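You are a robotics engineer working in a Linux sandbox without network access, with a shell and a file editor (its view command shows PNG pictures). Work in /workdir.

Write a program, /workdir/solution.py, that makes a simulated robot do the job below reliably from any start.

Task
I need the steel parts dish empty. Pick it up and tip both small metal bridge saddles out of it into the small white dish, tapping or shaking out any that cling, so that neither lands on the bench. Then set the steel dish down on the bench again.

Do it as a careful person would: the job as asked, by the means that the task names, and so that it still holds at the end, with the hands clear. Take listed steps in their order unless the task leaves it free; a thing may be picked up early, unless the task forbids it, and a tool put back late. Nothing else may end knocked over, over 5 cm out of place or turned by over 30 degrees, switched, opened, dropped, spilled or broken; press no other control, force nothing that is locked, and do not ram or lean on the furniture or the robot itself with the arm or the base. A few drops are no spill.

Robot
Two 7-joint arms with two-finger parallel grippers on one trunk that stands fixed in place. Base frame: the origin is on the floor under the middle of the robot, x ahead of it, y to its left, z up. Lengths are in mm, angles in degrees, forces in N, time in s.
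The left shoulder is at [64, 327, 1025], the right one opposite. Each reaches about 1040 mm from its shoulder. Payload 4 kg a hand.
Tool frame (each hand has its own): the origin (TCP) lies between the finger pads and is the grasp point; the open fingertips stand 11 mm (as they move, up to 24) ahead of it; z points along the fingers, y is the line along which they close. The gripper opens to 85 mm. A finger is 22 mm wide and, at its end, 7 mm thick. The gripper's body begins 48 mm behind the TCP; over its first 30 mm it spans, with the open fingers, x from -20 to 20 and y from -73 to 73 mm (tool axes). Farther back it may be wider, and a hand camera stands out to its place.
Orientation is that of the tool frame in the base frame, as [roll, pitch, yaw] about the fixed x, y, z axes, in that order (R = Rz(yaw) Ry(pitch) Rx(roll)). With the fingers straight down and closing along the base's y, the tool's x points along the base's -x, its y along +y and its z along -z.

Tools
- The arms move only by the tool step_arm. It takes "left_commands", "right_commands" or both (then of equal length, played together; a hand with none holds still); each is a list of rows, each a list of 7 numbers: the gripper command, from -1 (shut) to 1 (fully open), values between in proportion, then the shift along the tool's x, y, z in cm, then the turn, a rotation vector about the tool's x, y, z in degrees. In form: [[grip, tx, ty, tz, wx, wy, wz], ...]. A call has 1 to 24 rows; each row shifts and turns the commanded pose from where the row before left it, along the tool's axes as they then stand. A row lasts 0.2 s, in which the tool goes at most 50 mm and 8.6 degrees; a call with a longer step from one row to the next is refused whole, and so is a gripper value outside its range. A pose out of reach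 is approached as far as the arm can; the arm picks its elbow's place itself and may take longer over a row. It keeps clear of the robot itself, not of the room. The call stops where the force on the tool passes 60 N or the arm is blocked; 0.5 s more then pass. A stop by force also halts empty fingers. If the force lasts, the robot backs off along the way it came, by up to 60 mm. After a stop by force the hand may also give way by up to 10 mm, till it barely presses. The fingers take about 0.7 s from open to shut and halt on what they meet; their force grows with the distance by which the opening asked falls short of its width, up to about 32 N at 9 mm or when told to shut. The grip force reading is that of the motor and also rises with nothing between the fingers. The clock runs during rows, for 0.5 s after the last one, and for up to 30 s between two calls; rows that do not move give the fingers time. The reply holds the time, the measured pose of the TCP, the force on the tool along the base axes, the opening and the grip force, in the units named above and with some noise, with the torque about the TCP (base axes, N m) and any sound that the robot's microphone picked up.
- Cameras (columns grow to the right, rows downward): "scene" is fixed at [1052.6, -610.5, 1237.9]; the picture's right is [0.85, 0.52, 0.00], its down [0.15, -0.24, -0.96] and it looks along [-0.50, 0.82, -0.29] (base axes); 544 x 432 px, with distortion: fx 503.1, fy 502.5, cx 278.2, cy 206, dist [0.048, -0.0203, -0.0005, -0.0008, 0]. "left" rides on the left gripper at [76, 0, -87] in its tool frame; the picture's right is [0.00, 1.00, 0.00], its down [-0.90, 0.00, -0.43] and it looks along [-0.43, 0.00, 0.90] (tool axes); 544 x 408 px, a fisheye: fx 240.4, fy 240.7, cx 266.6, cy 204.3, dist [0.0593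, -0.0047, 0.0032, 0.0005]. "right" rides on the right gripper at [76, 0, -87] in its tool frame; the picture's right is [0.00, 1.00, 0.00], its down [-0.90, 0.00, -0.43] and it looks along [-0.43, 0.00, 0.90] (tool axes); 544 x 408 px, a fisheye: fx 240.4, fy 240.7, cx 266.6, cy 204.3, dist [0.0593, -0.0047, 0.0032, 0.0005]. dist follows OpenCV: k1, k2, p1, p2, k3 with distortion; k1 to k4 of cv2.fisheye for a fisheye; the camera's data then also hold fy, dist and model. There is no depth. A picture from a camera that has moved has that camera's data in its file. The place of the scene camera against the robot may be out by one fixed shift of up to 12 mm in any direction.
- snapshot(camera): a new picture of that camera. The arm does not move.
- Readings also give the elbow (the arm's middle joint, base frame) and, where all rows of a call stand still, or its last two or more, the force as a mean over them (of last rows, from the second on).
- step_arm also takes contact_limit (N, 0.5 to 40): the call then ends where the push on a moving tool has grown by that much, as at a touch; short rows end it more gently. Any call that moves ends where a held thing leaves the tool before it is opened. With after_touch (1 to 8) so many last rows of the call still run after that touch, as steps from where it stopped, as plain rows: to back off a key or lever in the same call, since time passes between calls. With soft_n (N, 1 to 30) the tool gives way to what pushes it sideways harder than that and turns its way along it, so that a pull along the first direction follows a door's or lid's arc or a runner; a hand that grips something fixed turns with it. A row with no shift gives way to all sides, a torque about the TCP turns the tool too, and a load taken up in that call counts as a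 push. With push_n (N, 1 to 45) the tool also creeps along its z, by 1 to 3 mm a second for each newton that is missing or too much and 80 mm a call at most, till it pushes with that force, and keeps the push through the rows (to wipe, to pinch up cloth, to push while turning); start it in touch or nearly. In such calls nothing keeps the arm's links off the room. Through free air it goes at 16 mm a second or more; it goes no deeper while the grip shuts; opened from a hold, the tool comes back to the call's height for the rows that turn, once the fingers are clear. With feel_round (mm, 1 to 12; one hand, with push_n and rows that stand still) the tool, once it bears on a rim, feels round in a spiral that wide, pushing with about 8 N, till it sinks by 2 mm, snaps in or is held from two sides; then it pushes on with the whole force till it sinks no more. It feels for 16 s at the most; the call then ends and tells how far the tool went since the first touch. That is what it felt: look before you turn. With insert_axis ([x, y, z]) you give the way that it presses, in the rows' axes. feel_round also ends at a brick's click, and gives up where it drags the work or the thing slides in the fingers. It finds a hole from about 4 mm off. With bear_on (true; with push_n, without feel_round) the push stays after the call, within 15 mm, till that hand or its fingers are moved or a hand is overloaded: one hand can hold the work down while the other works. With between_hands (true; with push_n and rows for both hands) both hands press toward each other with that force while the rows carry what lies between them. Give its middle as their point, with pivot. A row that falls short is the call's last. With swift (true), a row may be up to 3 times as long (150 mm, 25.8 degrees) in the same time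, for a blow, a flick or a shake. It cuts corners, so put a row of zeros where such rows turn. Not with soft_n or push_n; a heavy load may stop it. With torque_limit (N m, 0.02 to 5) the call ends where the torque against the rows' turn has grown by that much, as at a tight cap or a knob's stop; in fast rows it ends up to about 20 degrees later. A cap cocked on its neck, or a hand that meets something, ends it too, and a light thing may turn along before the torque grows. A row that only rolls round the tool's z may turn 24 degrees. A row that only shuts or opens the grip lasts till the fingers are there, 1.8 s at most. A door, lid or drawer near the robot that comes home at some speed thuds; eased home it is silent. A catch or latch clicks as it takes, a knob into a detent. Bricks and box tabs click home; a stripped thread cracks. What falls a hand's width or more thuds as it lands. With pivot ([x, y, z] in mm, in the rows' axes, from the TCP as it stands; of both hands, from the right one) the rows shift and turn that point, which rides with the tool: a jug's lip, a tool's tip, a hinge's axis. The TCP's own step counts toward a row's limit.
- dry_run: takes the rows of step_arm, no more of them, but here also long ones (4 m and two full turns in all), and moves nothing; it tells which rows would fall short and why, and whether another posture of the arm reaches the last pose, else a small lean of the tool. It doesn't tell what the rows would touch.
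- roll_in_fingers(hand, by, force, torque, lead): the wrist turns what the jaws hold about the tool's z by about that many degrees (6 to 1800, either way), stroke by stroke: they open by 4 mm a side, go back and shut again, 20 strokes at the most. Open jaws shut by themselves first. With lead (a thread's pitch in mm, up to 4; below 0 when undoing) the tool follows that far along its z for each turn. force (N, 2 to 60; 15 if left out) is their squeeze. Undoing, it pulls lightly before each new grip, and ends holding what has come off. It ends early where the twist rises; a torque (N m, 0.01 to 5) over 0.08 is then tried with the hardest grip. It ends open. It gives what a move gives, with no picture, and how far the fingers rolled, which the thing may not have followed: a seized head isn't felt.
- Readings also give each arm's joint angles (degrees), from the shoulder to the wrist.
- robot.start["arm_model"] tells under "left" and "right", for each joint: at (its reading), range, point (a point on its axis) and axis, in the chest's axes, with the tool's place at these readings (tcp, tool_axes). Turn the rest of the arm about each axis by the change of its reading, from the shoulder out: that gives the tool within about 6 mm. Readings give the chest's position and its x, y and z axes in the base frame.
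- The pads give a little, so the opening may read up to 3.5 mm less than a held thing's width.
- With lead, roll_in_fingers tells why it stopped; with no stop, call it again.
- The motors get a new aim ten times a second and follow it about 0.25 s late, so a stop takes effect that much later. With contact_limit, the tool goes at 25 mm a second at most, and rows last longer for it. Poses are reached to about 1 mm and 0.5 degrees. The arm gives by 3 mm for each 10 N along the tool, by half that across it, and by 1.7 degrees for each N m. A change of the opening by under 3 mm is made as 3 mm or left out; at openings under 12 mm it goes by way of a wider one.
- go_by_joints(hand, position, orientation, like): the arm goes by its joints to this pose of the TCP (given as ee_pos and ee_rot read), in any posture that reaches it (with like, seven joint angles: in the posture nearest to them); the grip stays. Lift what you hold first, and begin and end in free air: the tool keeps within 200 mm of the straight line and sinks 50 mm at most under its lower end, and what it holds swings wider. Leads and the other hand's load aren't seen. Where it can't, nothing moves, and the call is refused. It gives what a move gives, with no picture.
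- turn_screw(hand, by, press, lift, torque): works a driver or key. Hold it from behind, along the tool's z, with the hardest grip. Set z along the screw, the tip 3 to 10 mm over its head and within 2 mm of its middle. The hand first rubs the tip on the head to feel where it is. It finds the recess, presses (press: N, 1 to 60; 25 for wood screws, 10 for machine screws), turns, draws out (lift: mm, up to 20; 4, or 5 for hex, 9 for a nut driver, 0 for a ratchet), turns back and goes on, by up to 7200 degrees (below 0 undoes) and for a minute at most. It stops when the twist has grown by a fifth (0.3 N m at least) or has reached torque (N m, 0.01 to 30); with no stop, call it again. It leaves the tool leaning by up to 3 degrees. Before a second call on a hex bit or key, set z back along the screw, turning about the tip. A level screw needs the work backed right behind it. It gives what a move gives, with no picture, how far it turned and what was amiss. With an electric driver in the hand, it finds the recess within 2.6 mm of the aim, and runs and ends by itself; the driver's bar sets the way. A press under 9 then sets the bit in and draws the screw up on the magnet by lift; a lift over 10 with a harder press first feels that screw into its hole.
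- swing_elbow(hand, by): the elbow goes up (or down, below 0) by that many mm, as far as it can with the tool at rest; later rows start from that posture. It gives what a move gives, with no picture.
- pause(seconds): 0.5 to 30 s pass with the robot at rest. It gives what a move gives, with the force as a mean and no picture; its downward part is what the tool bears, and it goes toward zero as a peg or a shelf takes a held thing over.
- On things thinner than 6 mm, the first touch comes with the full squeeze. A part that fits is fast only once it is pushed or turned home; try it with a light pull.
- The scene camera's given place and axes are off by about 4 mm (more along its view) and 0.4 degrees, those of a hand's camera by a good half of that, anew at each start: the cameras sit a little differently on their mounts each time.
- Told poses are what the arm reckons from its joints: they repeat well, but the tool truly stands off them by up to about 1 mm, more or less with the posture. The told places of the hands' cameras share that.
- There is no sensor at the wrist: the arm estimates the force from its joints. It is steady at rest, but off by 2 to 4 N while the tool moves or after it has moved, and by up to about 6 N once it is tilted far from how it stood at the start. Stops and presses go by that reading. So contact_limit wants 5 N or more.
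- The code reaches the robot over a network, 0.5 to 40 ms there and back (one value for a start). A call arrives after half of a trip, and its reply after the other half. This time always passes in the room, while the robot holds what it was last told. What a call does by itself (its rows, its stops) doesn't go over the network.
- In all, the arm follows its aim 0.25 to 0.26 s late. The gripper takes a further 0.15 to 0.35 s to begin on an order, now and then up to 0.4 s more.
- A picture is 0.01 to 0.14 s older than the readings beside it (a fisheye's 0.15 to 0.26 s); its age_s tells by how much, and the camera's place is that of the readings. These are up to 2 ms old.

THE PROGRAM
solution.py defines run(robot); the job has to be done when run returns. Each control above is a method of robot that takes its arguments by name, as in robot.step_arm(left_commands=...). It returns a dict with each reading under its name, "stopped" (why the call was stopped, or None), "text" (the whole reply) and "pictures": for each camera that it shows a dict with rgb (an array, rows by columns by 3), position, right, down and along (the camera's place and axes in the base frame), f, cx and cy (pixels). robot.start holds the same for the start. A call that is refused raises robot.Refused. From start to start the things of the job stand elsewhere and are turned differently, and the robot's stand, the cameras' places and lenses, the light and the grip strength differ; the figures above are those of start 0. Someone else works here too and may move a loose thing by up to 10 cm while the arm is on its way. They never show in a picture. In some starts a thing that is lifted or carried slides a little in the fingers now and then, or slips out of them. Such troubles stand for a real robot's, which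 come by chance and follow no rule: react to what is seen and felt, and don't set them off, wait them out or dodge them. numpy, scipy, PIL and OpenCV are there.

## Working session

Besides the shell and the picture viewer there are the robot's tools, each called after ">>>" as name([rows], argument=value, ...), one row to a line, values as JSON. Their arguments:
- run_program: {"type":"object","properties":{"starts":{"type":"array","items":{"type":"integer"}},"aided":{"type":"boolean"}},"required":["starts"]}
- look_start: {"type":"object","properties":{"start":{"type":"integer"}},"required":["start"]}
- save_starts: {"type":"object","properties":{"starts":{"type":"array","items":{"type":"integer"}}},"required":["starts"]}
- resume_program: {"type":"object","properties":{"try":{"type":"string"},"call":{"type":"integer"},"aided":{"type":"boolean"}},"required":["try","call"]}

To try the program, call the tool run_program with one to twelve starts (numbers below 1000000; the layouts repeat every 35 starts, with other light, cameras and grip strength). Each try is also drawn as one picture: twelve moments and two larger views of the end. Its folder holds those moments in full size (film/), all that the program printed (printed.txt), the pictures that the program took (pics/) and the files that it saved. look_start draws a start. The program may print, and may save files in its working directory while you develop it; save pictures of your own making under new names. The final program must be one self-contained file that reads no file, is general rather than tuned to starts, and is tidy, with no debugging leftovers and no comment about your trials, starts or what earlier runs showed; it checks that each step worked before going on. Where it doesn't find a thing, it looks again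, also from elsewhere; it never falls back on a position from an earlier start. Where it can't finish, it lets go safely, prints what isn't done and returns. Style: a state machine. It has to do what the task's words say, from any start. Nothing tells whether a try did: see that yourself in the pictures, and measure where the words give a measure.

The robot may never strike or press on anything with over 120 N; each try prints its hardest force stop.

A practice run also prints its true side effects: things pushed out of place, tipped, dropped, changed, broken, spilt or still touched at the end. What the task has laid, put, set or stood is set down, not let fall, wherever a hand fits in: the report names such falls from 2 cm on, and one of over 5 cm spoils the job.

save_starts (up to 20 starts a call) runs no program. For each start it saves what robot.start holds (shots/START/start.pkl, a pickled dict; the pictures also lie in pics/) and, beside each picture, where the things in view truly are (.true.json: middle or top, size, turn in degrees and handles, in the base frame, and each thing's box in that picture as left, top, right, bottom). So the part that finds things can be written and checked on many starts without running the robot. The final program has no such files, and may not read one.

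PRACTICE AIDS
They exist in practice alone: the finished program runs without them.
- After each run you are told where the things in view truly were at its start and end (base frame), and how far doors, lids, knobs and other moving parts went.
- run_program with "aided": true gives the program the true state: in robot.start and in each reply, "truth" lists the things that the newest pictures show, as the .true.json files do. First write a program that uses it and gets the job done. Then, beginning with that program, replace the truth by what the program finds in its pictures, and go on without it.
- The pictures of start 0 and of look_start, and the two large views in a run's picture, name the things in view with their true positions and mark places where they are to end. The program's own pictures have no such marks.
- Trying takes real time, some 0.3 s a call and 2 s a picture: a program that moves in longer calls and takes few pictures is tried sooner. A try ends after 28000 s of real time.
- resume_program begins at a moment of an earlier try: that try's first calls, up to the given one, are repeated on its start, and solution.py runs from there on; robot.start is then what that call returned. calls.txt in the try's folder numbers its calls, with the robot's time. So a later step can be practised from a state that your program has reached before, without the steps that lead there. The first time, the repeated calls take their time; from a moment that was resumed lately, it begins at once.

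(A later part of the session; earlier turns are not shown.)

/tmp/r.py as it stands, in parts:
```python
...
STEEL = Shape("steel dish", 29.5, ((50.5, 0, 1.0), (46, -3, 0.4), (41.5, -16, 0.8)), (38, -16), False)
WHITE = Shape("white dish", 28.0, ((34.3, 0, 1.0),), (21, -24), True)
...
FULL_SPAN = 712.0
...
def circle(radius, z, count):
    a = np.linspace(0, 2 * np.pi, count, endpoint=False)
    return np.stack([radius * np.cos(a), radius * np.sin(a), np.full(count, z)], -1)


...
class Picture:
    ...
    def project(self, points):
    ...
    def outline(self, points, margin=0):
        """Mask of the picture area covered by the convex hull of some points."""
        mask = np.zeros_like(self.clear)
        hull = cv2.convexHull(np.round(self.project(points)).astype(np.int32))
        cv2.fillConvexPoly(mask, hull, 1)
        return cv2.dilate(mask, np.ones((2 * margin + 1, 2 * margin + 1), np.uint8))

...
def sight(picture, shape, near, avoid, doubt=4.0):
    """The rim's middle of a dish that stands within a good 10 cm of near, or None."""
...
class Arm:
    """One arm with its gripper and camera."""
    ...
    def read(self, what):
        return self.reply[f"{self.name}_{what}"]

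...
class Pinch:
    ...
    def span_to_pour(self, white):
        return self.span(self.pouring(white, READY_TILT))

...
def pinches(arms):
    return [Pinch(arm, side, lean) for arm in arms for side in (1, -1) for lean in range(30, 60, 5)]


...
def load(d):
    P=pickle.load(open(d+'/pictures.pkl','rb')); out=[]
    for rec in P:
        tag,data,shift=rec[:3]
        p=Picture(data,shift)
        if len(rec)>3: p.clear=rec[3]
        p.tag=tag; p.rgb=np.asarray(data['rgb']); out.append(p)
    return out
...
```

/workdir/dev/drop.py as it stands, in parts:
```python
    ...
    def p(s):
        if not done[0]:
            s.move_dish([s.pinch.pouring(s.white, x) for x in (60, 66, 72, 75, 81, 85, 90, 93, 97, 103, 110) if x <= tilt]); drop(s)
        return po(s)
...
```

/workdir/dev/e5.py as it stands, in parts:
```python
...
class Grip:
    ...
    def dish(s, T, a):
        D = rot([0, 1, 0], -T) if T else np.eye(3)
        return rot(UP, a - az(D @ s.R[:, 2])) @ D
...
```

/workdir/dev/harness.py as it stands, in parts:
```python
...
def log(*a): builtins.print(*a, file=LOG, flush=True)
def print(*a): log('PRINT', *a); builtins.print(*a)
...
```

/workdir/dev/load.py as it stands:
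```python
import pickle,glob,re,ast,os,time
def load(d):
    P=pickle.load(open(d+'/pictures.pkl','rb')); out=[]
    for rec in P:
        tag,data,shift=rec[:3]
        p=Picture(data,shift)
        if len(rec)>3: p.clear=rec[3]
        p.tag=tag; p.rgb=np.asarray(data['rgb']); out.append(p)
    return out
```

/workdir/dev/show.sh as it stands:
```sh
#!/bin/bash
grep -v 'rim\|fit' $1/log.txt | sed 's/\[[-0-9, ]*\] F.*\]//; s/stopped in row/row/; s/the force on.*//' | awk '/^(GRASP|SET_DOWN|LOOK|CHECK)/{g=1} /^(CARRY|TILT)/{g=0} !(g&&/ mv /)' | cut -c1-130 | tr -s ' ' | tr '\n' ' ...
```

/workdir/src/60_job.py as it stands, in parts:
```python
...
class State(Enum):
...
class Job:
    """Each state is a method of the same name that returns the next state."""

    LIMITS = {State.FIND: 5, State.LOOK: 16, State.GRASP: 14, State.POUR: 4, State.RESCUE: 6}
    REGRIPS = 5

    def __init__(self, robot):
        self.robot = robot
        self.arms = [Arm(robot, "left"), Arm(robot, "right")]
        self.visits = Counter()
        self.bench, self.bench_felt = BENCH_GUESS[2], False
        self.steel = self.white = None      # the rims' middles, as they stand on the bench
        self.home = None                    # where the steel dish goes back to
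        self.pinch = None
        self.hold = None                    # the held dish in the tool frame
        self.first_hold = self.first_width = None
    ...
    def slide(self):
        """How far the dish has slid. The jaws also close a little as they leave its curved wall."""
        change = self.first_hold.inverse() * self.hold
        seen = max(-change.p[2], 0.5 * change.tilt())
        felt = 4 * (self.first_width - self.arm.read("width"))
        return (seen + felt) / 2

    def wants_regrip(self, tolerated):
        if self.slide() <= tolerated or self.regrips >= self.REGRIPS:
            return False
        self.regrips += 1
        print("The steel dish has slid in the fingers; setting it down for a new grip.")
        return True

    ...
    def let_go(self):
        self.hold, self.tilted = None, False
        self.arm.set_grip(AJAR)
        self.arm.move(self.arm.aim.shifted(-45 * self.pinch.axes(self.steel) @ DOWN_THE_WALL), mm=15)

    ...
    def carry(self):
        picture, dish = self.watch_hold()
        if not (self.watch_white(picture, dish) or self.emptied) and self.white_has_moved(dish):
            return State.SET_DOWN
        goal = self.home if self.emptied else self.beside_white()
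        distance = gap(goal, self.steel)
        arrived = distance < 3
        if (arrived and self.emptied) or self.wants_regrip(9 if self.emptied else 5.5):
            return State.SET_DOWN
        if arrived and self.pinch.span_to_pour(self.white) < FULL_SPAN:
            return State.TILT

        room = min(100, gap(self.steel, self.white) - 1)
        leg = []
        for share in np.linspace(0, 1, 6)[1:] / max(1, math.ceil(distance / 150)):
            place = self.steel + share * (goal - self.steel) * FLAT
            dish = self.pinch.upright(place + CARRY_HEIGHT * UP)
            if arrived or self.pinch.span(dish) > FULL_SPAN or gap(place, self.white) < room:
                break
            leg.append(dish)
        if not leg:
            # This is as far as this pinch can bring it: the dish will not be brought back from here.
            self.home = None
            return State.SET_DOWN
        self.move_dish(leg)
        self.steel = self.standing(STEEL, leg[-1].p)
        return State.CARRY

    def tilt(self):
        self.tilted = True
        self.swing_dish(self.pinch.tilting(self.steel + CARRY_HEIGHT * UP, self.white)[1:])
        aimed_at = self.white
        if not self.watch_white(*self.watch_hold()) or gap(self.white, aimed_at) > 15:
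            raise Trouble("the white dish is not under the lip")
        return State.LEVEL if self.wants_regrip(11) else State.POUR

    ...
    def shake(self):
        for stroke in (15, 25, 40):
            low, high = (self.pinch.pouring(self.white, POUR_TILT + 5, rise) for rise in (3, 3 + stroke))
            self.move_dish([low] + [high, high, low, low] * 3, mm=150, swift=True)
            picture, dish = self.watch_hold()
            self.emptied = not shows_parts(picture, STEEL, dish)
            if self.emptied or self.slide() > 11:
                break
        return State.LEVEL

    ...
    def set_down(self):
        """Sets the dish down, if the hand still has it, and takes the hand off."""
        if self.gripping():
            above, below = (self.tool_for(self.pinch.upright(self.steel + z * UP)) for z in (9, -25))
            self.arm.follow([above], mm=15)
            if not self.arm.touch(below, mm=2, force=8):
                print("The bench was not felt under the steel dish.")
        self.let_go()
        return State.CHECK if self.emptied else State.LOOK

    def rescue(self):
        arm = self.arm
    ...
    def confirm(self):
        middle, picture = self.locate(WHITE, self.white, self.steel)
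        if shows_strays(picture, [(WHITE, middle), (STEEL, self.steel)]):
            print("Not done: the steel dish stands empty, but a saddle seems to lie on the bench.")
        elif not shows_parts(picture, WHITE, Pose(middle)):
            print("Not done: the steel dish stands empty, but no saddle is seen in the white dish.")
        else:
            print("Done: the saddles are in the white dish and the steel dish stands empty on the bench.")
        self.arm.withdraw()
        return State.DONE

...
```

```bash
cd /workdir; sed -n '/^DROPPED/,$p' runs/015_start104/log.txt | grep -v ' rim \| fit ' | head -36 | sed 's/\.0\b//g; s/\[[-0-9, ]*\] F/F/; s/the force on.*//' | tr -s ' ' | tr -d ",'" | cut -c1-190 | tr '\n' ';'; ls runs/015_start104/ov_* | wc -l; grep -n 'fit\|FALLEN' runs/015_start104/log.txt | sed -n '12,18p' | cut -c1-100
```

```text
DROPPED 90 0; TRUTH [(steel parts dish [836 166 865] 0) (small oil dish [778 187 878] 74) (bridge saddle [778 184 860] 97)];PRINT Trouble in POUR: emulated drop;SET_DOWN t 34.8; mv r 36.3 True [2.5 0.4] F [-0.2 -1.8 2.1] ; mv r 37.8 True [1.8 0.4] F [0.5 -0.4 2.6] ;LOOK t 37.8; mv r 40.9 True [2.2 0.5] F [0.9 -0.9 3.4] ; mv r 41.9 True [1.9 0.6] F [0.6 -0.6 3.5] ; mv r 44.4 True [1.7 0.4] F [1.6 -0.8 2.1] ; mv r 46.7 True [1.4 0.2] F [0.6 -1.2 1.5] ;PRINT Trouble in LOOK: the white dish is not seen standing where it was;RESCUE t 46.7; mv r 49.2 True [2.2 0.2] F [0.4 0 2.1] ; FALLEN 13 ([837.5 166.7 863.8] 2) true [([836 166 865] 0)]; mv r 55.9 True [1.8 0.3] F [0.8 -0.2 2.3] ; mv r 57.2 True [1.6 0.2] F [-0.7 -1.7 3.9] ; mv r 59.3 True [1.9 0.2] F [0.7 -1.2 3.6] ; mv r 61 True [2 0.2] F [0.6 1.7 6.4] ; mv r 63.1 True [2.1 0.2] F [1.3 -0.9 -1.8] ; mv r 64.5 True [1.2 0.4] F [0.1 -1.7 0] ; pinch right 1 40 False;SET_DOWN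 t 64.5; mv r 65.6 True [1.7 0.4] F [0.2 0.6 0.4] ; mv r 68.1 False [24.8 0.4] F [0.5 -1.3 3] stopped in row 10 (right hand): ; mv r 69.6 True [0.5 0.7] F [0.9 -3.5 2.7] ; mv r 71.1 True [1.1 0.7] F [0.8 -0.1 2.7] ;LOOK t 71.1; mv r 73.4 True [2.1 0.7] F [0.2 -0.2 2.2] ; mv r 74.3 True [1.8 0.6] F [0.3 -0.2 2.2] ; mv r 76.4 True [2.2 0.5] F [0.1 0 2.7] ; mv r 78.2 True [2.2 0.7] F [1.9 -1.4 2.6] ;PRINT Trouble in LOOK: the white dish is not seen standing where it was;RESCUE t 78.2; mv r 79.3 True [2.2 0.5] F [-0.7 -1 2.5] ; FALLEN 19 None true [([836 67 865] 0)];29
65:   fit 10 white [825.8, 164.0, 890.9] d [-4.9, 2.5, 13.2] tilt 0 sup 0.76
74:   fit 13 white [831.1, 160.7, 880.1] d [0.5, 0.7, 2.4] tilt 0 sup 0.62
75:   FALLEN 13 ([837.5, 166.7, 863.8], 2) true [([836.0, 166.0, 865.0], 0)]
77:   fit 14 steel [837.2, 166.2, 878.0] d [-0.0, -0.5, -0.3] tilt 1 sup 1.0
94:   fit 16 white [790.2, 183.1, 879.3] d [1.5, -0.9, 1.6] tilt 0 sup 0.47
97:   fit 17 white [788.6, 184.0, 880.5] d [-0.0, -1.4, 2.8] tilt 0 sup 0.56
104:   fit 19 white [833.5, 74.0, 879.4] d [4.3, -3.5, 1.7] tilt 0 sup 0.52
```

View /workdir/runs/015_start104/film.png

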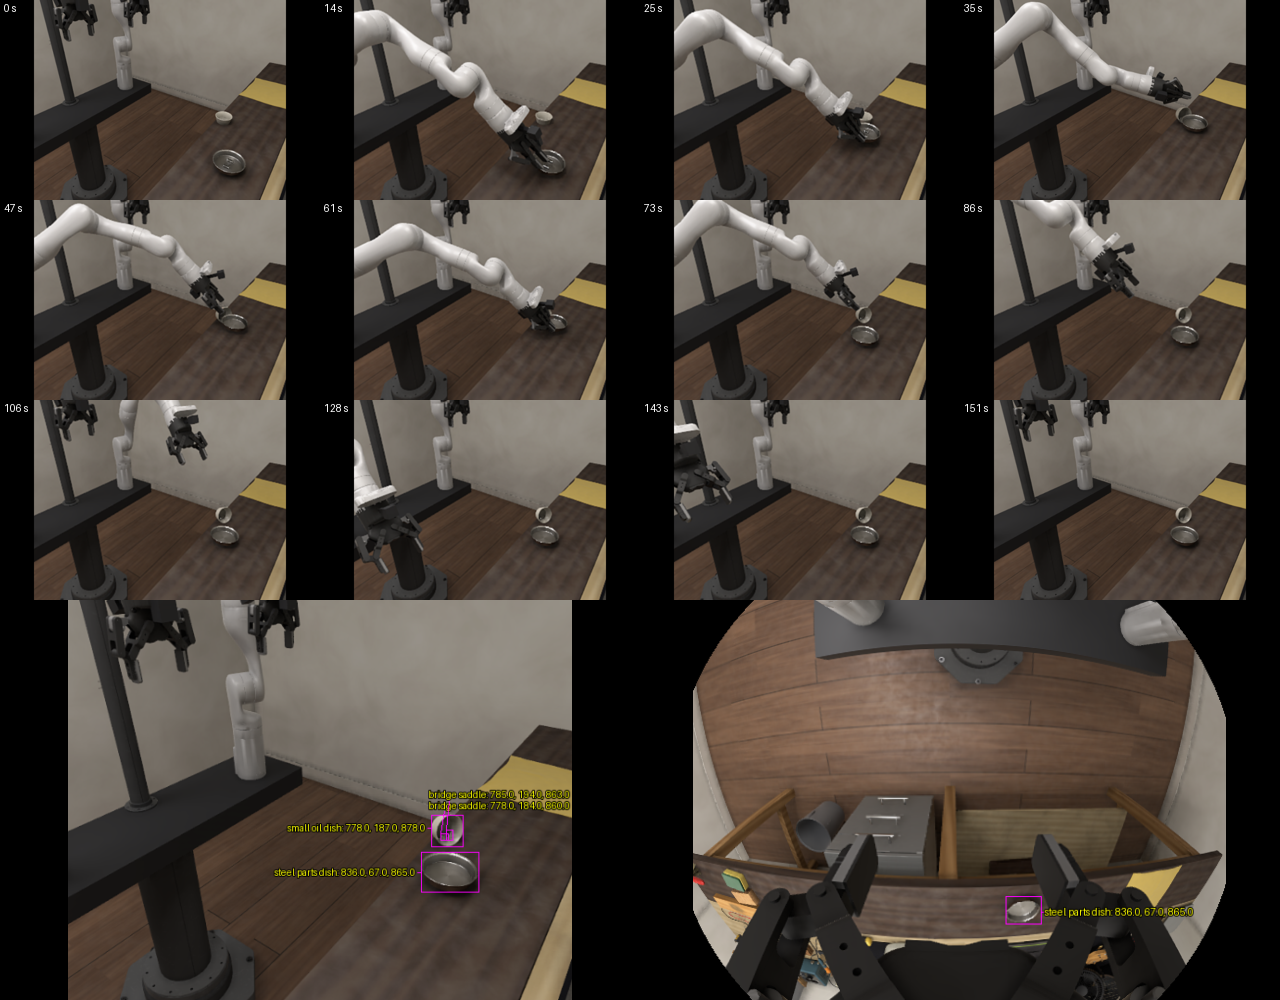

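```bash
cd /workdir; cat > /tmp/t.py <<'E'
def blobs(picture,dishes,rad):
    bare = picture.clear.copy()
    for shape, middle in dishes:
        body = np.vstack([circle(shape.radius, 0, 36), circle(0.8 * shape.radius, -shape.height, 36)])
        bare &= 1 - picture.outline(middle + body, margin=5)
    shape, middle = dishes[0]
    lighter = cv2.morphologyEx(picture.tone, cv2.MORPH_TOPHAT, np.ones((21, 21), np.uint8)) > 0.3
    n,lab,stats,cen = cv2.connectedComponentsWithStats((lighter & picture.grey).astype(np.uint8) & bare)
    g=np.stack(np.meshgrid(np.arange(-rad,rad,2.),np.arange(-rad,rad,2.),[-28.]),-1).reshape(-1,3); g=g[np.hypot(g[:,0],g[:,1])<rad]; px=picture.project(g+middle)
    out=[]
    for (l,t,w,h,a),c in zip(stats[1:],cen[1:]):
        d=np.linalg.norm(px-c,axis=1); i=d.argmin()
        if a>30 and max(w,h)<36 and d[i]<3: out.append(f"({int(g[i,0]+middle[0])},{int(np.hypot(*g[i,:2]))},a{a},{w}x{h})")
    return ''.join(out)
for d in sorted(glob.glob('runs/01[01245]_*')):
    P=load(d); p=P[-1]; L=open(d+'/log.txt').read()
    if p.tag!='confirm': continue
    w=np.array(ast.literal_eval(re.findall(r'fit \d+ white (\[.*?\])',L)[-1])); s=np.array(ast.literal_eval(re.findall(r'fit \d+ steel (\[.*?\])',L)[-1]))
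    b=blobs(p,[(WHITE,w),(STEEL,s)],170)
    if b: print(d[5:].replace('_start',':'),b,end='; ')
E
cat src/*.py dev/load.py /tmp/t.py > /tmp/r.py; python3 /tmp/r.py
```

```text
010:78 (1111,145,a104,14x12); 010:80 (715,106,a36,7x14); 010:83 (1021,163,a61,16x8)(1011,168,a63,11x7); 011:100 (1064,169,a59,12x10)(1052,154,a43,9x8); 011:103 (1040,157,a103,8x16)(1014,126,a39,7x8)(998,145,a35,8x6); 011:95 (1030,169,a182,32x10); 012:96 (888,54,a277,25x22)(868,80,a287,24x14); 014:100 (1050,169,a41,10x9)(1046,169,a78,30x9); 014:99 (710,70,a35,12x5); 015:102 (911,144,a86,16x15); 
```

```bash
cd /workdir; python3 - <<'E'
p='src/60_job.py'; s=open(p).read()
s=s.replace('''            print("Done: the saddles are in the white dish and the steel dish stands empty on the bench.")
''','''            print("Done: the steel dish stands empty; saddles are seen in the white dish and none beside it.")
''')
s=s.replace('''                print("The bench was not felt under the steel dish.")
        self.let_go()
''','''                print("The bench was not felt under the steel dish.")
        elif self.tilted and not self.emptied:
            print("The steel dish fell while tipped; a saddle may have been thrown out of sight.")
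        self.let_go()
''')
open(p,'w').write(s)
E
cat dev/plan.py | head -30; cat > /tmp/t.py <<'E'
import pickle,glob,types
st=pickle.load(open(sorted(glob.glob('shots/*/start.pkl'))[0],'rb'))
rb=types.SimpleNamespace(start=st); arms=[Arm(rb,'left'),Arm(rb,'right')]
print([a.shoulder.round() for a in arms])
ps=pinches(arms)
for y in range(-300,451,50):
    r=[]
    for arm in arms:
        xs=[x for x in range(680,1120,5) if min(p.span_to_pour(np.array([x,y,878.])) for p in ps if p.arm is arm)<FULL_SPAN]
        r.append(max(xs,default=0))
    print(y,r,end='; ')
E
cat src/*.py /tmp/t.py > /tmp/r.py; python3 /tmp/r.py
```

```text
import pickle, json, glob
class R:
    Refused=RuntimeError
def tr(things,name): return np.array([x for x in things if x['name']==name][0]['centre'])
def one(r,C,W):
    j=Job(r); j.steel=j.standing(STEEL,C); j.white=j.standing(WHITE,W)
    j.choose_pinch(); p=j.pinch; a=p.arm; b=j.beside_white(); j.hold=p.tool.inverse()
    path=p.tilting(b+15*UP,j.white)+[p.pouring(j.white,t) for t in (66,72,77,90,110)]
    T=[x*p.tool for x in path]
    steps=np.array([T[k].offset(T[k+1]) for k in range(9)])
    facing=unit(p.axes(j.white,35)[:,0]*FLAT)@unit((j.steel-j.white)*FLAT)
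    room=99
    for t in T:
        t=a.within(t,FULL_SPAN); d=t*j.hold
        pts=np.vstack([t.place(p.BULGES),d.place(circle(49,0,36)),d.place(circle(42,-20.5,36)),d.place(circle(30,-29.5,36))])-j.white
        room=min(room,np.maximum(np.linalg.norm(pts*FLAT,axis=1)-34,pts[:,2]).min())
    return f"{a.name[0]}{p.side:+d} {p.lean} h{int(j.handing_over)} sp {a.span(p.upright(j.steel)*p.tool):.0f} {max(a.span(t) for t in T[:9]):.0f} {max(a.span(t) for t in T[9:]):.0f} cr {p.crowding(j.steel,j.white):.0f} {p.crowding(b,j.white):.0f} st {steps.max(0)[1]:.0f} f {facing:.1f} rm {room:.0f}"
for i in range(35):
    d=f'shots/{i}'; r=R(); r.start=pickle.load(open(d+'/start.pkl','rb')); th=json.load(open(d+'/pics/000_scene.true.json'))['things']
    print(i,one(r,tr(th,'steel parts dish'),tr(th,'small oil dish')),end='\n' if i%2 else '  ||  ')
[array([  64.,  327., 1025.]), array([  63., -334., 1025.])]
-300 [795, 1025]; -250 [835, 1020]; -200 [870, 1015]; -150 [900, 1005]; -100 [925, 995]; -50 [950, 980]; 0 [970, 965]; 50 [985, 945]; 100 [1000, 920]; 150 [1010, 895]; 200 [1020, 865]; 250 [1025, 830]; 300 [1025, 785]; 350 [1025, 740]; 400 [1025, 685]; 450 [1020, 0]; 
```

```bash
cd /workdir; cat src/*.py > solution.py; python3 - <<'E'
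import ast,re,collections
s=open('/workdir/solution.py').read(); t=ast.parse(s)
names=collections.Counter(re.findall(r'[A-Za-z_]\w*',s))
defs=set()
for n in ast.walk(t):
    if isinstance(n,(ast.FunctionDef,ast.ClassDef)): defs.add(n.name)
    if isinstance(n,ast.Name) and isinstance(n.ctx,ast.Store): defs.add(n.id)
    if isinstance(n,ast.Attribute) and isinstance(n.ctx,ast.Store): defs.add(n.attr)
    if isinstance(n,ast.arg): defs.add(n.arg)
    if isinstance(n,ast.alias): defs.add((n.asname or n.name))
print([d for d in defs if names[d]<2]); print(len(s.split('\n')), collections.Counter(len(l) for l in s.split('\n') if len(l)>108))
for f in ast.walk(t):
    if isinstance(f,ast.FunctionDef):
        st={n.id for n in ast.walk(f) if isinstance(n,ast.Name) and isinstance(n.ctx,ast.Store)}|{a.arg for a in f.args.args}
        ld={n.id for n in ast.walk(f) if isinstance(n,ast.Name) and isinstance(n.ctx,ast.Load)}
        if st-ld-{'_','self'}: print(f.name,st-ld-{'_','self'})
E
sed -n '/^def find_rim/,/^def fit_dish/p' solution.py | head -24; sed -n '/def rescue/,/def confirm/p' solution.py
```

```text
['give_up', 'grasp', 'carry', 'confirm', 'check', 'shake', '__mul__', 'rescue']
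944 Counter({109: 3, 110: 3, 111: 2})
def find_rim(picture, shape, plane, reach, avoid=None):
    """Searches a plane for a rim, as far as reach (along x, along y) from its origin.

    Returns its middle and a score that nears 1 where a clean edge runs all round.
    """
    cell = 1.5
    border = shape.radius + 25
    edging = int(border / cell)
    xs, ys = (cell * np.arange(-count, count + 1) for count in edging + np.int32(np.divide(reach, cell)))
    grid = plane.place(np.stack(np.meshgrid(xs, ys, [0], indexing="ij"), -1)[:, :, 0])
    pixels = picture.project(grid)
    seen = picture.usable(pixels).astype(np.float32)
    du, dv = np.moveaxis(picture.sample(picture.slope, pixels), -1, 0)
    strength = du**2 + dv**2
    strength = seen * strength / (strength + 0.035**2)
    gx, gy = (du * d[..., 0] + dv * d[..., 1] for d in np.gradient(pixels, axis=(0, 1)))
    edge = strength * np.exp(2j * np.arctan2(gy, gx))

    kx, ky = np.mgrid[-edging:edging + 1, -edging:edging + 1] * cell
    r, across = np.hypot(kx, ky), 2 * np.arctan2(ky, kx)
    ring = np.exp(-0.5 * ((r - shape.radius) / 1.2) ** 2)
    around = 1.0 * ((r > shape.radius + 10) & (r < border))

    def mean(image, weights, total):
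    def rescue(self):
        arm = self.arm
        arm.visit(arm.viewpoint(self.white, height=90, aside=(0, 12, -12)[self.visits[State.RESCUE] % 3]))
        picture = arm.look()
        white = sight(picture, WHITE, self.white, None, doubt=1.0)
        self.white = self.white if white is None else self.standing(WHITE, white)
        fallen = sight_fallen(picture, self.white)
        if fallen is None:
            raise Trouble("the steel dish is not seen on the white dish")
        dish = self.choose_fallen_pinch(fallen)
        arm.grip = AJAR
        arm.move(*(arm.within(self.pinch.astride(dish, depth), FULL_SPAN) for depth in (-60, -45)))
        dish, support = fit_dish(arm.look(), STEEL, dish, (3, 3, 4, 4, 4))
        if support < 0.7:
            raise Trouble("the fallen steel dish is not seen under the hand")

        # It lies loose and would tip under a touch, so the fingers stop short of its floor.
        arm.move(self.pinch.astride(dish, -25), mm=10)
        arm.touch(self.pinch.astride(dish, -3), mm=3, force=5)
        self.hold = arm.pose().inverse() * dish
        arm.set_grip(SHUT)
        if not self.gripping():
            raise Trouble("the pinch has missed the wall")
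        self.move_dish([dish.shifted(20 * UP)], mm=8)
        self.clear_of_white()
        over = (self.white[2] + STEEL.height + 15) * UP
        self.swing_dish([self.pinch.upright(place * FLAT + over) for place in (dish.p, self.steel)])
        return State.SET_DOWN

    def confirm(self):
```

>>> run_program(starts=[1000,1001,1002,1003,1004,1005], aided=false)

```text
start 1000: the program ran to its end; ended at 50 s after 34 calls; force stops 0; side effects: none; picture: runs/016_start1000/film.png
truly, at the start (base frame, mm): steel parts dish middle [850.0, -50.0, 865.0], turned -90.0 degrees; small oil dish middle [822.0, 106.0, 864.0], turned -106.0 degrees; bridge saddle middle [850.0, -65.0, 867.0], turned -90.0 degrees; bridge saddle middle [850.0, -35.0, 867.0], turned -90.0 degrees
truly, at the end (base frame, mm): steel parts dish middle [849.0, -52.0, 865.0], turned -90.0 degrees; small oil dish middle [822.0, 106.0, 864.0], turned -105.0 degrees; bridge saddle middle [820.0, 105.0, 857.0], turned 134.0 degrees; bridge saddle middle [805.0, 102.0, 860.0], turned -168.0 degrees; truss rod wrench middle [1086.0, 144.0, 858.0], turned -90.0 degrees; stained rag middle [1078.0, 296.0, 880.0], its own corners [[1061.0, 387.0, 854.0], [1027.0, 216.0, 855.0], [1100.0, 207.0, 857.0], [1128.0, 356.0, 853.0]], 71% lying open; grey ruled work mat middle [1135.0, 0.0, 854.0], turned -90.0 degrees; felt polishing wheel middle [1167.0, 185.0, 867.0], turned to -0.0 degrees (shut 0.0, open 360.0); neck rest middle [1150.0, 252.0, 877.0], turned -90.0 degrees
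truly, parts that move: felt polishing wheel turns from 0 (shut) to 360 (open) degrees: -0 at the start, -0 to -0 on the way, -0 at the end; rotary tool switch slides from 0 (shut) to 8 (open) mm: 0 at the start, 0 to 0 on the way, 0 at the end
Done: the steel dish stands empty; saddles are seen in the white dish and none beside it.

start 1001: the program ran to its end; ended at 51 s after 34 calls; force stops 0; side effects: none; picture: runs/016_start1001/film.png
truly, at the start (base frame, mm): steel parts dish middle [800.0, -50.0, 865.0], turned -90.0 degrees; small oil dish middle [691.0, 167.0, 864.0], turned 128.0 degrees; bridge saddle middle [800.0, -65.0, 867.0], turned -90.0 degrees; bridge saddle middle [800.0, -35.0, 867.0], turned -90.0 degrees
truly, at the end (base frame, mm): steel parts dish middle [800.0, -51.0, 865.0], turned -90.0 degrees; small oil dish middle [691.0, 167.0, 864.0], turned 128.0 degrees; bridge saddle middle [684.0, 172.0, 857.0], turned -169.0 degrees; bridge saddle middle [688.0, 152.0, 859.0], turned 151.0 degrees; truss rod wrench middle [1036.0, 144.0, 858.0], turned -90.0 degrees; stained rag middle [1028.0, 296.0, 880.0], its own corners [[1011.0, 388.0, 854.0], [977.0, 216.0, 855.0], [1050.0, 207.0, 857.0], [1078.0, 356.0, 853.0]], 71% lying open
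truly, parts that move: felt polishing wheel turns from 0 (shut) to 360 (open) degrees: -0 at the start, -0 to -0 on the way, -0 at the end; low e tuning key turns from 0 (shut) to 360 (open) degrees: 0 at the start, 0 to 0 on the way, 0 at the end
Done: the steel dish stands empty; saddles are seen in the white dish and none beside it.

start 1002: the program ran to its end; ended at 76 s after 51 calls; force stops 0; side effects: none; picture: runs/016_start1002/film.png
truly, at the start (base frame, mm): steel parts dish middle [850.0, -100.0, 865.0], turned -90.0 degrees; small oil dish middle [816.0, 154.0, 864.0], turned 107.0 degrees; bridge saddle middle [850.0, -115.0, 867.0], turned -90.0 degrees; bridge saddle middle [850.0, -85.0, 867.0], turned -90.0 degrees
truly, at the end (base frame, mm): steel parts dish middle [848.0, -102.0, 865.0], turned -81.0 degrees; small oil dish middle [816.0, 154.0, 864.0], turned 107.0 degrees; bridge saddle middle [804.0, 162.0, 857.0], turned 142.0 degrees; bridge saddle middle [829.0, 151.0, 857.0], turned 10.0 degrees; truss rod wrench middle [1086.0, 94.0, 858.0], turned -90.0 degrees; stained rag middle [1078.0, 246.0, 880.0], its own corners [[1061.0, 337.0, 854.0], [1027.0, 166.0, 855.0], [1100.0, 157.0, 857.0], [1128.0, 306.0, 853.0]], 71% lying open; neck rest middle [1150.0, 202.0, 877.0], turned -90.0 degrees; felt polishing wheel middle [1167.0, 135.0, 867.0], turned to -0.0 degrees (shut 0.0, open 360.0); grey ruled work mat middle [1135.0, -50.0, 854.0], turned -90.0 degrees; yellow duster middle [842.0, 518.0, 851.0], its own corners [[708.0, 655.0, 851.0], [704.0, 395.0, 851.0], [967.0, 387.0, 851.0], [971.0, 648.0, 851.0]], 100% lying open
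truly, parts that move: felt polishing wheel turns from 0 (shut) to 360 (open) degrees: -0 at the start, -0 to -0 on the way, -0 at the end; low e tuning key turns from 0 (shut) to 360 (open) degrees: 0 at the start, 0 to 0 on the way, 0 at the end; a string tuning key turns from 0 (shut) to 360 (open) degrees: 0 at the start, 0 to 0 on the way, 0 at the end
Trouble in CARRY: stopped in row 7 (right hand): the held thing left the tool; the commanded pose is now the measured one
Done: the steel dish stands empty; saddles are seen in the white dish and none beside it.

start 1003: the program ran to its end; ended at 50 s after 34 calls; force stops 0; side effects: none; picture: runs/016_start1003/film.png
truly, at the start (base frame, mm): steel parts dish middle [800.0, -100.0, 865.0], turned -90.0 degrees; small oil dish middle [829.0, 67.0, 864.0], turned -154.0 degrees; bridge saddle middle [800.0, -115.0, 867.0], turned -90.0 degrees; bridge saddle middle [800.0, -85.0, 867.0], turned -90.0 degrees
truly, at the end (base frame, mm): steel parts dish middle [800.0, -99.0, 865.0], turned -85.0 degrees; small oil dish middle [828.0, 67.0, 864.0], turned -153.0 degrees; bridge saddle middle [819.0, 75.0, 857.0], turned -56.0 degrees; bridge saddle middle [826.0, 66.0, 861.0], turned 170.0 degrees; truss rod wrench middle [1036.0, 94.0, 858.0], turned -90.0 degrees; stained rag middle [1028.0, 246.0, 880.0], its own corners [[1011.0, 337.0, 854.0], [977.0, 166.0, 855.0], [1050.0, 157.0, 857.0], [1078.0, 306.0, 853.0]], 71% lying open; grey ruled work mat middle [1085.0, -50.0, 854.0], turned -90.0 degrees; felt polishing wheel middle [1117.0, 135.0, 867.0], turned to -0.0 degrees (shut 0.0, open 360.0); neck rest middle [1100.0, 202.0, 877.0], turned -90.0 degrees;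 electric guitar middle [1102.0, 40.0, 885.0], turned -90.0 degrees; black key case middle [1173.0, 46.0, 859.0], turned -82.0 degrees; long blue microfibre cloth middle [1190.0, 106.0, 869.0]; small oil bottle middle [1169.0, 192.0, 878.0], turned -90.0 degrees
truly, parts that move: felt polishing wheel turns from 0 (shut) to 360 (open) degrees: -0 at the start, -0 to -0 on the way, -0 at the end; rotary tool switch slides from 0 (shut) to 8 (open) mm: 0 at the start, 0 to 0 on the way, 0 at the end; low e tuning key turns from 0 (shut) to 360 (open) degrees: 0 at the start, 0 to 0 on the way, 0 at the end
Done: the steel dish stands empty; saddles are seen in the white dish and none beside it.

start 1004: the program ran to its end; ended at 52 s after 36 calls; force stops 0; side effects: none; picture: runs/016_start1004/film.png
truly, at the start (base frame, mm): steel parts dish middle [900.0, -100.0, 865.0], turned -90.0 degrees; small oil dish middle [882.0, 152.0, 864.0], turned -98.0 degrees; bridge saddle middle [900.0, -115.0, 867.0], turned -90.0 degrees; bridge saddle middle [900.0, -85.0, 867.0], turned -90.0 degrees
truly, at the end (base frame, mm): steel parts dish middle [893.0, -101.0, 865.0], turned -85.0 degrees; small oil dish middle [882.0, 152.0, 864.0], turned -98.0 degrees; bridge saddle middle [893.0, 158.0, 859.0], turned -178.0 degrees; bridge saddle middle [879.0, 140.0, 859.0], turned -53.0 degrees; stained rag middle [1128.0, 246.0, 880.0], its own corners [[1111.0, 337.0, 854.0], [1077.0, 166.0, 855.0], [1150.0, 157.0, 857.0], [1178.0, 306.0, 853.0]], 71% lying open; maple offcut middle [1138.0, 254.0, 880.0], turned -100.0 degrees; truss rod wrench middle [1136.0, 94.0, 858.0], turned -90.0 degrees; neck rest middle [1200.0, 202.0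, 877.0], turned -90.0 degrees; yellow duster middle [892.0, 518.0, 851.0], its own corners [[758.0, 655.0, 851.0], [754.0, 395.0, 851.0], [1017.0, 387.0, 851.0], [1021.0, 648.0, 851.0]], 100% lying open; felt polishing wheel middle [1217.0, 135.0, 867.0], turned to -0.0 degrees (shut 0.0, open 360.0); low e tuning key middle [1142.0, 412.0, 884.0], turned to 0.0 degrees (shut 0.0, open 360.0); grey ruled work mat middle [1185.0, -50.0, 854.0], turned -90.0 degrees
truly, parts that move: felt polishing wheel turns from 0 (shut) to 360 (open) degrees: -0 at the start, -0 to -0 on the way, -0 at the end; low e tuning key turns from 0 (shut) to 360 (open) degrees: 0 at the start, 0 to 0 on the way, 0 at the end; a string tuning key turns from 0 (shut) to 360 (open) degrees: 0 at the start, 0 to 0 on the way, 0 at the end
Done: the steel dish stands empty; saddles are seen in the white dish and none beside it.

start 1005: the program ran to its end; ended at 46 s after 30 calls; force stops 0; side effects: none; picture: runs/016_start1005/film.png
truly, at the start (base frame, mm): steel parts dish middle [850.0, -150.0, 865.0], turned -90.0 degrees; small oil dish middle [840.0, -9.0, 864.0], turned -75.0 degrees; bridge saddle middle [850.0, -165.0, 867.0], turned -90.0 degrees; bridge saddle middle [850.0, -135.0, 867.0], turned -90.0 degrees
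truly, at the end (base frame, mm): steel parts dish middle [849.0, -151.0, 865.0], turned -89.0 degrees; small oil dish middle [840.0, -9.0, 864.0], turned -75.0 degrees; bridge saddle middle [834.0, 3.0, 857.0], turned -57.0 degrees; bridge saddle middle [842.0, -17.0, 857.0], turned 96.0 degrees; truss rod wrench middle [1086.0, 44.0, 858.0], turned -90.0 degrees; stained rag middle [1078.0, 196.0, 880.0], its own corners [[1061.0, 288.0, 854.0], [1027.0, 116.0, 855.0], [1100.0, 107.0, 857.0], [1128.0, 256.0, 853.0]], 71% lying open; grey ruled work mat middle [1135.0, -100.0, 854.0], turned -90.0 degrees; felt polishing wheel middle [1167.0, 85.0, 867.0], turned to -0.0 degrees (shut 0.0, open 360.0); neck rest middle [1150.0, 152.0, 877.0], turned -90.0 degrees; electric guitar middle [1152.0, -9.0, 885.0], turned -90.0 degrees
truly, parts that move: felt polishing wheel turns from 0 (shut) to 360 (open) degrees: -0 at the start, -0 to -0 on the way, -0 at the end
Done: the steel dish stands empty; saddles are seen in the white dish and none beside it.
```

```bash
cd /workdir; cp solution.py dev/solution_016.py; python3 - <<'E'
p='src/60_job.py'; s=open(p).read()
s=s.replace('''    REGRIPS = 5
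''','''    REGRIPS = 5
    # How far the dish may have slid in the fingers before it is gripped anew.
    SLIDE_UPRIGHT, SLIDE_TILTED, SLIDE_EMPTY = 4.0, 11.0, 9.0
''')
s=s.replace('''        if (arrived and self.emptied) or self.wants_regrip(9 if self.emptied else 5.5):
            return State.SET_DOWN
''','''        if arrived and self.emptied:
            return State.SET_DOWN
        if self.wants_regrip(self.SLIDE_EMPTY if self.emptied else self.SLIDE_UPRIGHT):
            return State.SET_DOWN
''')
s=s.replace("self.wants_regrip(11)","self.wants_regrip(self.SLIDE_TILTED)").replace("self.slide() > 11","self.slide() > self.SLIDE_TILTED")
open(p,'w').write(s)
E
cat src/*.py dev/harness.py > solution.py; python3 -c "import ast;ast.parse(open('solution.py').read())"
```

```text
(no output)
```

>>> run_program(starts=[210,211,212,213,214,215,216,217,218,219,220,221], aided=true)

```text
start 210: the program ran to its end; ended at 90 s after 61 calls; force stops 0; side effects: none; picture: runs/017_start210/film.png
truly, at the start (base frame, mm): steel parts dish middle [900.0, -50.0, 865.0], turned -90.0 degrees; small oil dish middle [882.0, 318.0, 864.0], turned -107.0 degrees; bridge saddle middle [900.0, -65.0, 867.0], turned -90.0 degrees; bridge saddle middle [900.0, -35.0, 867.0], turned -90.0 degrees
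truly, at the end (base frame, mm): steel parts dish middle [897.0, -49.0, 865.0], turned -80.0 degrees; small oil dish middle [923.0, 276.0, 864.0], turned -111.0 degrees; bridge saddle middle [929.0, 266.0, 857.0], turned 0.0 degrees; bridge saddle middle [923.0, 286.0, 857.0], turned -162.0 degrees
truly, parts that move: low e tuning key turns from 0 (shut) to 360 (open) degrees: 0 at the start, 0 to 0 on the way, 0 at the end; a string tuning key turns from 0 (shut) to 360 (open) degrees: 0 at the start, 0 to 0 on the way, 0 at the end; d string tuning key turns from 0 (shut) to 360 (open) degrees: 0 at the start, 0 to 0 on the way, 0 at the end; felt polishing wheel turns from 0 (shut) to 360 (open) degrees: -0 at the start, -0 to -0 on the way, -0 at the end
The white dish has moved; setting the steel dish down to look at it from near.
Done: the steel dish stands empty; saddles are seen in the white dish and none beside it.

start 211: the program ran to its end; ended at 58 s after 36 calls; force stops 0; side effects: none; picture: runs/017_start211/film.png
truly, at the start (base frame, mm): steel parts dish middle [800.0, -100.0, 865.0], turned -90.0 degrees; small oil dish middle [837.0, 130.0, 864.0], turned -127.0 degrees; bridge saddle middle [800.0, -115.0, 867.0], turned -90.0 degrees; bridge saddle middle [800.0, -85.0, 867.0], turned -90.0 degrees
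truly, at the end (base frame, mm): steel parts dish middle [799.0, -100.0, 865.0], turned -88.0 degrees; small oil dish middle [836.0, 131.0, 864.0], turned -127.0 degrees; bridge saddle middle [827.0, 127.0, 857.0], turned 121.0 degrees
truly, parts that move: felt polishing wheel turns from 0 (shut) to 360 (open) degrees: -0 at the start, -0 to -0 on the way, -0 at the end; low e tuning key turns from 0 (shut) to 360 (open) degrees: 0 at the start, 0 to 0 on the way, 0 at the end; rotary tool switch slides from 0 (shut) to 8 (open) mm: 0 at the start, 0 to 0 on the way, 0 at the end; a string tuning key turns from 0 (shut) to 360 (open) degrees: 0 at the start, 0 to 0 on the way, 0 at the end; d string tuning key turns from 0 (shut) to 360 (open) degrees: 0 at the start, 0 to 0 on the way, 0 at the end
Done: the steel dish stands empty; saddles are seen in the white dish and none beside it.

start 212: the program ran to its end; ended at 59 s after 36 calls; force stops 0; side effects: none; picture: runs/017_start212/film.png
truly, at the start (base frame, mm): steel parts dish middle [900.0, -150.0, 865.0], turned -90.0 degrees; small oil dish middle [820.0, 14.0, 864.0], turned -90.0 degrees; bridge saddle middle [900.0, -165.0, 867.0], turned -90.0 degrees; bridge saddle middle [900.0, -135.0, 867.0], turned -90.0 degrees
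truly, at the end (base frame, mm): steel parts dish middle [897.0, -152.0, 865.0], turned -88.0 degrees; small oil dish middle [820.0, 14.0, 864.0], turned -90.0 degrees; bridge saddle middle [807.0, 19.0, 857.0], turned -45.0 degrees
truly, parts that move: felt polishing wheel turns from 0 (shut) to 360 (open) degrees: -0 at the start, -0 to -0 on the way, -0 at the end
Done: the steel dish stands empty; saddles are seen in the white dish and none beside it.

start 213: the program ran to its end; ended at 149 s after 106 calls; force stops 0; side effects: none; picture: runs/017_start213/film.png
truly, at the start (base frame, mm): steel parts dish middle [850.0, -150.0, 865.0], turned -90.0 degrees; small oil dish middle [768.0, 150.0, 864.0], turned 8.0 degrees; bridge saddle middle [850.0, -165.0, 867.0], turned -90.0 degrees; bridge saddle middle [850.0, -135.0, 867.0], turned -90.0 degrees
truly, at the end (base frame, mm): steel parts dish middle [849.0, -152.0, 865.0], turned -90.0 degrees; small oil dish middle [768.0, 150.0, 864.0], turned 8.0 degrees; bridge saddle middle [768.0, 154.0, 863.0], turned 174.0 degrees
truly, parts that move: felt polishing wheel turns from 0 (shut) to 360 (open) degrees: -0 at the start, -0 to -0 on the way, -0 at the end; low e tuning key turns from 0 (shut) to 360 (open) degrees: 0 at the start, 0 to 0 on the way, 0 at the end; a string tuning key turns from 0 (shut) to 360 (open) degrees: 0 at the start, 0 to 0 on the way, 0 at the end; d string tuning key turns from 0 (shut) to 360 (open) degrees: 0 at the start, 0 to 0 on the way, 0 at the end
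The steel dish has slid in the fingers; setting it down for a new grip.
The steel dish has slid in the fingers; setting it down for a new grip.
Trouble in CARRY: stopped in row 5 (right hand): the held thing left the tool; the commanded pose is now the measured one
Trouble in CARRY: stopped in row 6 (right hand): the held thing left the tool; the commanded pose is now the measured one
Done: the steel dish stands empty; saddles are seen in the white dish and none beside it.

start 214: the program ran to its end; ended at 105 s after 66 calls; force stops 0; side effects: none; picture: runs/017_start214/film.png
truly, at the start (base frame, mm): steel parts dish middle [900.0, -50.0, 865.0], turned -90.0 degrees; small oil dish middle [845.0, 193.0, 864.0], turned -84.0 degrees; bridge saddle middle [900.0, -65.0, 867.0], turned -90.0 degrees; bridge saddle middle [900.0, -35.0, 867.0], turned -90.0 degrees
truly, at the end (base frame, mm): steel parts dish middle [897.0, -50.0, 865.0], turned -83.0 degrees; small oil dish middle [810.0, 119.0, 864.0], turned -64.0 degrees; bridge saddle middle [803.0, 129.0, 859.0], turned -119.0 degrees; bridge saddle middle [811.0, 111.0, 857.0], turned 107.0 degrees
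truly, parts that move: low e tuning key turns from 0 (shut) to 360 (open) degrees: 0 at the start, 0 to 0 on the way, 0 at the end; felt polishing wheel turns from 0 (shut) to 360 (open) degrees: -0 at the start, -0 to -0 on the way, -0 at the end
The white dish has moved; setting the steel dish down to look at it from near.
Done: the steel dish stands empty; saddles are seen in the white dish and none beside it.

start 215: the program ran to its end; ended at 61 s after 38 calls; force stops 0; side effects: none; picture: runs/017_start215/film.png
truly, at the start (base frame, mm): steel parts dish middle [850.0, -150.0, 865.0], turned -90.0 degrees; small oil dish middle [740.0, -16.0, 864.0], turned 67.0 degrees; bridge saddle middle [850.0, -165.0, 867.0], turned -90.0 degrees; bridge saddle middle [850.0, -135.0, 867.0], turned -90.0 degrees
truly, at the end (base frame, mm): steel parts dish middle [848.0, -150.0, 865.0], turned -86.0 degrees; small oil dish middle [740.0, -16.0, 864.0], turned 68.0 degrees; bridge saddle middle [738.0, -14.0, 857.0], turned 8.0 degrees
truly, parts that move: felt polishing wheel turns from 0 (shut) to 360 (open) degrees: -0 at the start, -0 to -0 on the way, -0 at the end
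Done: the steel dish stands empty; saddles are seen in the white dish and none beside it.

start 216: the program ran to its end; ended at 60 s after 36 calls; force stops 0; side effects: none; picture: runs/017_start216/film.png
truly, at the start (base frame, mm): steel parts dish middle [800.0, -100.0, 865.0], turned -90.0 degrees; small oil dish middle [691.0, 83.0, 864.0], turned -168.0 degrees; bridge saddle middle [800.0, -115.0, 867.0], turned -90.0 degrees; bridge saddle middle [800.0, -85.0, 867.0], turned -90.0 degrees
truly, at the end (base frame, mm): steel parts dish middle [800.0, -98.0, 865.0], turned -86.0 degrees; small oil dish middle [691.0, 83.0, 864.0], turned -168.0 degrees; bridge saddle middle [679.0, 91.0, 857.0], turned -59.0 degrees
truly, parts that move: felt polishing wheel turns from 0 (shut) to 360 (open) degrees: -0 at the start, -0 to -0 on the way, -0 at the end
Done: the steel dish stands empty; saddles are seen in the white dish and none beside it.

start 217: the program ran to its end; ended at 84 s after 56 calls; force stops 0; side effects: none; picture: runs/017_start217/film.png
truly, at the start (base frame, mm): steel parts dish middle [900.0, -50.0, 865.0], turned -90.0 degrees; small oil dish middle [958.0, 186.0, 864.0], turned -104.0 degrees; bridge saddle middle [900.0, -65.0, 867.0], turned -90.0 degrees; bridge saddle middle [900.0, -35.0, 867.0], turned -90.0 degrees
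truly, at the end (base frame, mm): steel parts dish middle [895.0, -49.0, 865.0], turned -83.0 degrees; small oil dish middle [906.0, 144.0, 864.0], turned -106.0 degrees; bridge saddle middle [919.0, 151.0, 857.0], turned 19.0 degrees; bridge saddle middle [905.0, 136.0, 857.0], turned 143.0 degrees
truly, parts that move: felt polishing wheel turns from 0 (shut) to 360 (open) degrees: -0 at the start, -0 to -0 on the way, -0 at the end; low e tuning key turns from 0 (shut) to 360 (open) degrees: 0 at the start, 0 to 0 on the way, 0 at the end; a string tuning key turns from 0 (shut) to 360 (open) degrees: 0 at the start, 0 to 0 on the way, 0 at the end; rotary tool switch slides from 0 (shut) to 8 (open) mm: 0 at the start, 0 to 0 on the way, 0 at the end
The white dish has moved; setting the steel dish down to look at it from near.
Done: the steel dish stands empty; saddles are seen in the white dish and none beside it.

start 218: the program ran to its end; ended at 105 s after 74 calls; force stops 0; side effects: none; picture: runs/017_start218/film.png
truly, at the start (base frame, mm): steel parts dish middle [900.0, -100.0, 865.0], turned -90.0 degrees; small oil dish middle [973.0, 308.0, 864.0], turned 37.0 degrees; bridge saddle middle [900.0, -115.0, 867.0], turned -90.0 degrees; bridge saddle middle [900.0, -85.0, 867.0], turned -90.0 degrees
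truly, at the end (base frame, mm): steel parts dish middle [899.0, -96.0, 865.0], turned -82.0 degrees; small oil dish middle [973.0, 308.0, 864.0], turned 37.0 degrees; bridge saddle middle [985.0, 306.0, 859.0], turned -68.0 degrees; bridge saddle middle [970.0, 319.0, 859.0], turned 89.0 degrees
truly, parts that move: fan rotor turns from 0 (shut) to 360 (open) degrees: -0 at the start, -0 to -0 on the way, -0 at the end; fan head turns from -20 (shut) to 20 (open) degrees: 0 at the start, 0 to 0 on the way, 0 at the end; low e tuning key turns from 0 (shut) to 360 (open) degrees: 0 at the start, 0 to 0 on the way, 0 at the end; a string tuning key turns from 0 (shut) to 360 (open) degrees: 0 at the start, 0 to 0 on the way, 0 at the end; d string tuning key turns from 0 (shut) to 360 (open) degrees: 0 at the start, 0 to 0 on the way, 0 at the end; felt polishing wheel turns from 0 (shut) to 360 (open) degrees: -0 at the start, -0 to -0 on the way, -0 at the end
The steel dish has slid in the fingers; setting it down for a new grip.
Trouble in CARRY: stopped in row 5 (left hand): the held thing left the tool; the commanded pose is now the measured one
Done: the steel dish stands empty; saddles are seen in the white dish and none beside it.

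start 219: the program ran to its end; ended at 64 s after 41 calls; force stops 0; side effects: none; picture: runs/017_start219/film.png
truly, at the start (base frame, mm): steel parts dish middle [850.0, -150.0, 865.0], turned -90.0 degrees; small oil dish middle [908.0, 142.0, 864.0], turned 137.0 degrees; bridge saddle middle [850.0, -165.0, 867.0], turned -90.0 degrees; bridge saddle middle [850.0, -135.0, 867.0], turned -90.0 degrees
truly, at the end (base frame, mm): steel parts dish middle [847.0, -150.0, 865.0], turned -83.0 degrees; small oil dish middle [908.0, 142.0, 864.0], turned 136.0 degrees; bridge saddle middle [922.0, 141.0, 859.0], turned 54.0 degrees; bridge saddle middle [907.0, 134.0, 857.0], turned 128.0 degrees
truly, parts that move: felt polishing wheel turns from 0 (shut) to 360 (open) degrees: -0 at the start, -0 to -0 on the way, -0 at the end; low e tuning key turns from 0 (shut) to 360 (open) degrees: 0 at the start, 0 to 0 on the way, 0 at the end; a string tuning key turns from 0 (shut) to 360 (open) degrees: 0 at the start, 0 to 0 on the way, 0 at the end; d string tuning key turns from 0 (shut) to 360 (open) degrees: 0 at the start, 0 to 0 on the way, 0 at the end
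Done: the steel dish stands empty; saddles are seen in the white dish and none beside it.

start 220: the program ran to its end; ended at 61 s after 36 calls; force stops 0; side effects: none; picture: runs/017_start220/film.png
truly, at the start (base frame, mm): steel parts dish middle [850.0, -150.0, 865.0], turned -90.0 degrees; small oil dish middle [748.0, 66.0, 864.0], turned -57.0 degrees; bridge saddle middle [850.0, -165.0, 867.0], turned -90.0 degrees; bridge saddle middle [850.0, -135.0, 867.0], turned -90.0 degrees
truly, at the end (base frame, mm): steel parts dish middle [846.0, -152.0, 865.0], turned -85.0 degrees; small oil dish middle [748.0, 66.0, 864.0], turned -57.0 degrees
truly, parts that move: felt polishing wheel turns from 0 (shut) to 360 (open) degrees: -0 at the start, -0 to -0 on the way, -0 at the end; low e tuning key turns from 0 (shut) to 360 (open) degrees: 0 at the start, 0 to 0 on the way, 0 at the end
Done: the steel dish stands empty; saddles are seen in the white dish and none beside it.

start 221: the program ran to its end; ended at 61 s after 36 calls; force stops 0; side effects: none; picture: runs/017_start221/film.png
truly, at the start (base frame, mm): steel parts dish middle [900.0, -100.0, 865.0], turned -90.0 degrees; small oil dish middle [809.0, 122.0, 864.0], turned -43.0 degrees; bridge saddle middle [900.0, -115.0, 867.0], turned -90.0 degrees; bridge saddle middle [900.0, -85.0, 867.0], turned -90.0 degrees
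truly, at the end (base frame, mm): steel parts dish middle [899.0, -101.0, 865.0], turned -91.0 degrees; small oil dish middle [809.0, 122.0, 864.0], turned -43.0 degrees
truly, parts that move: felt polishing wheel turns from 0 (shut) to 360 (open) degrees: -0 at the start, -0 to -0 on the way, -0 at the end; low e tuning key turns from 0 (shut) to 360 (open) degrees: 0 at the start, 0 to 0 on the way, 0 at the end
Done: the steel dish stands empty; saddles are seen in the white dish and none beside it.
```

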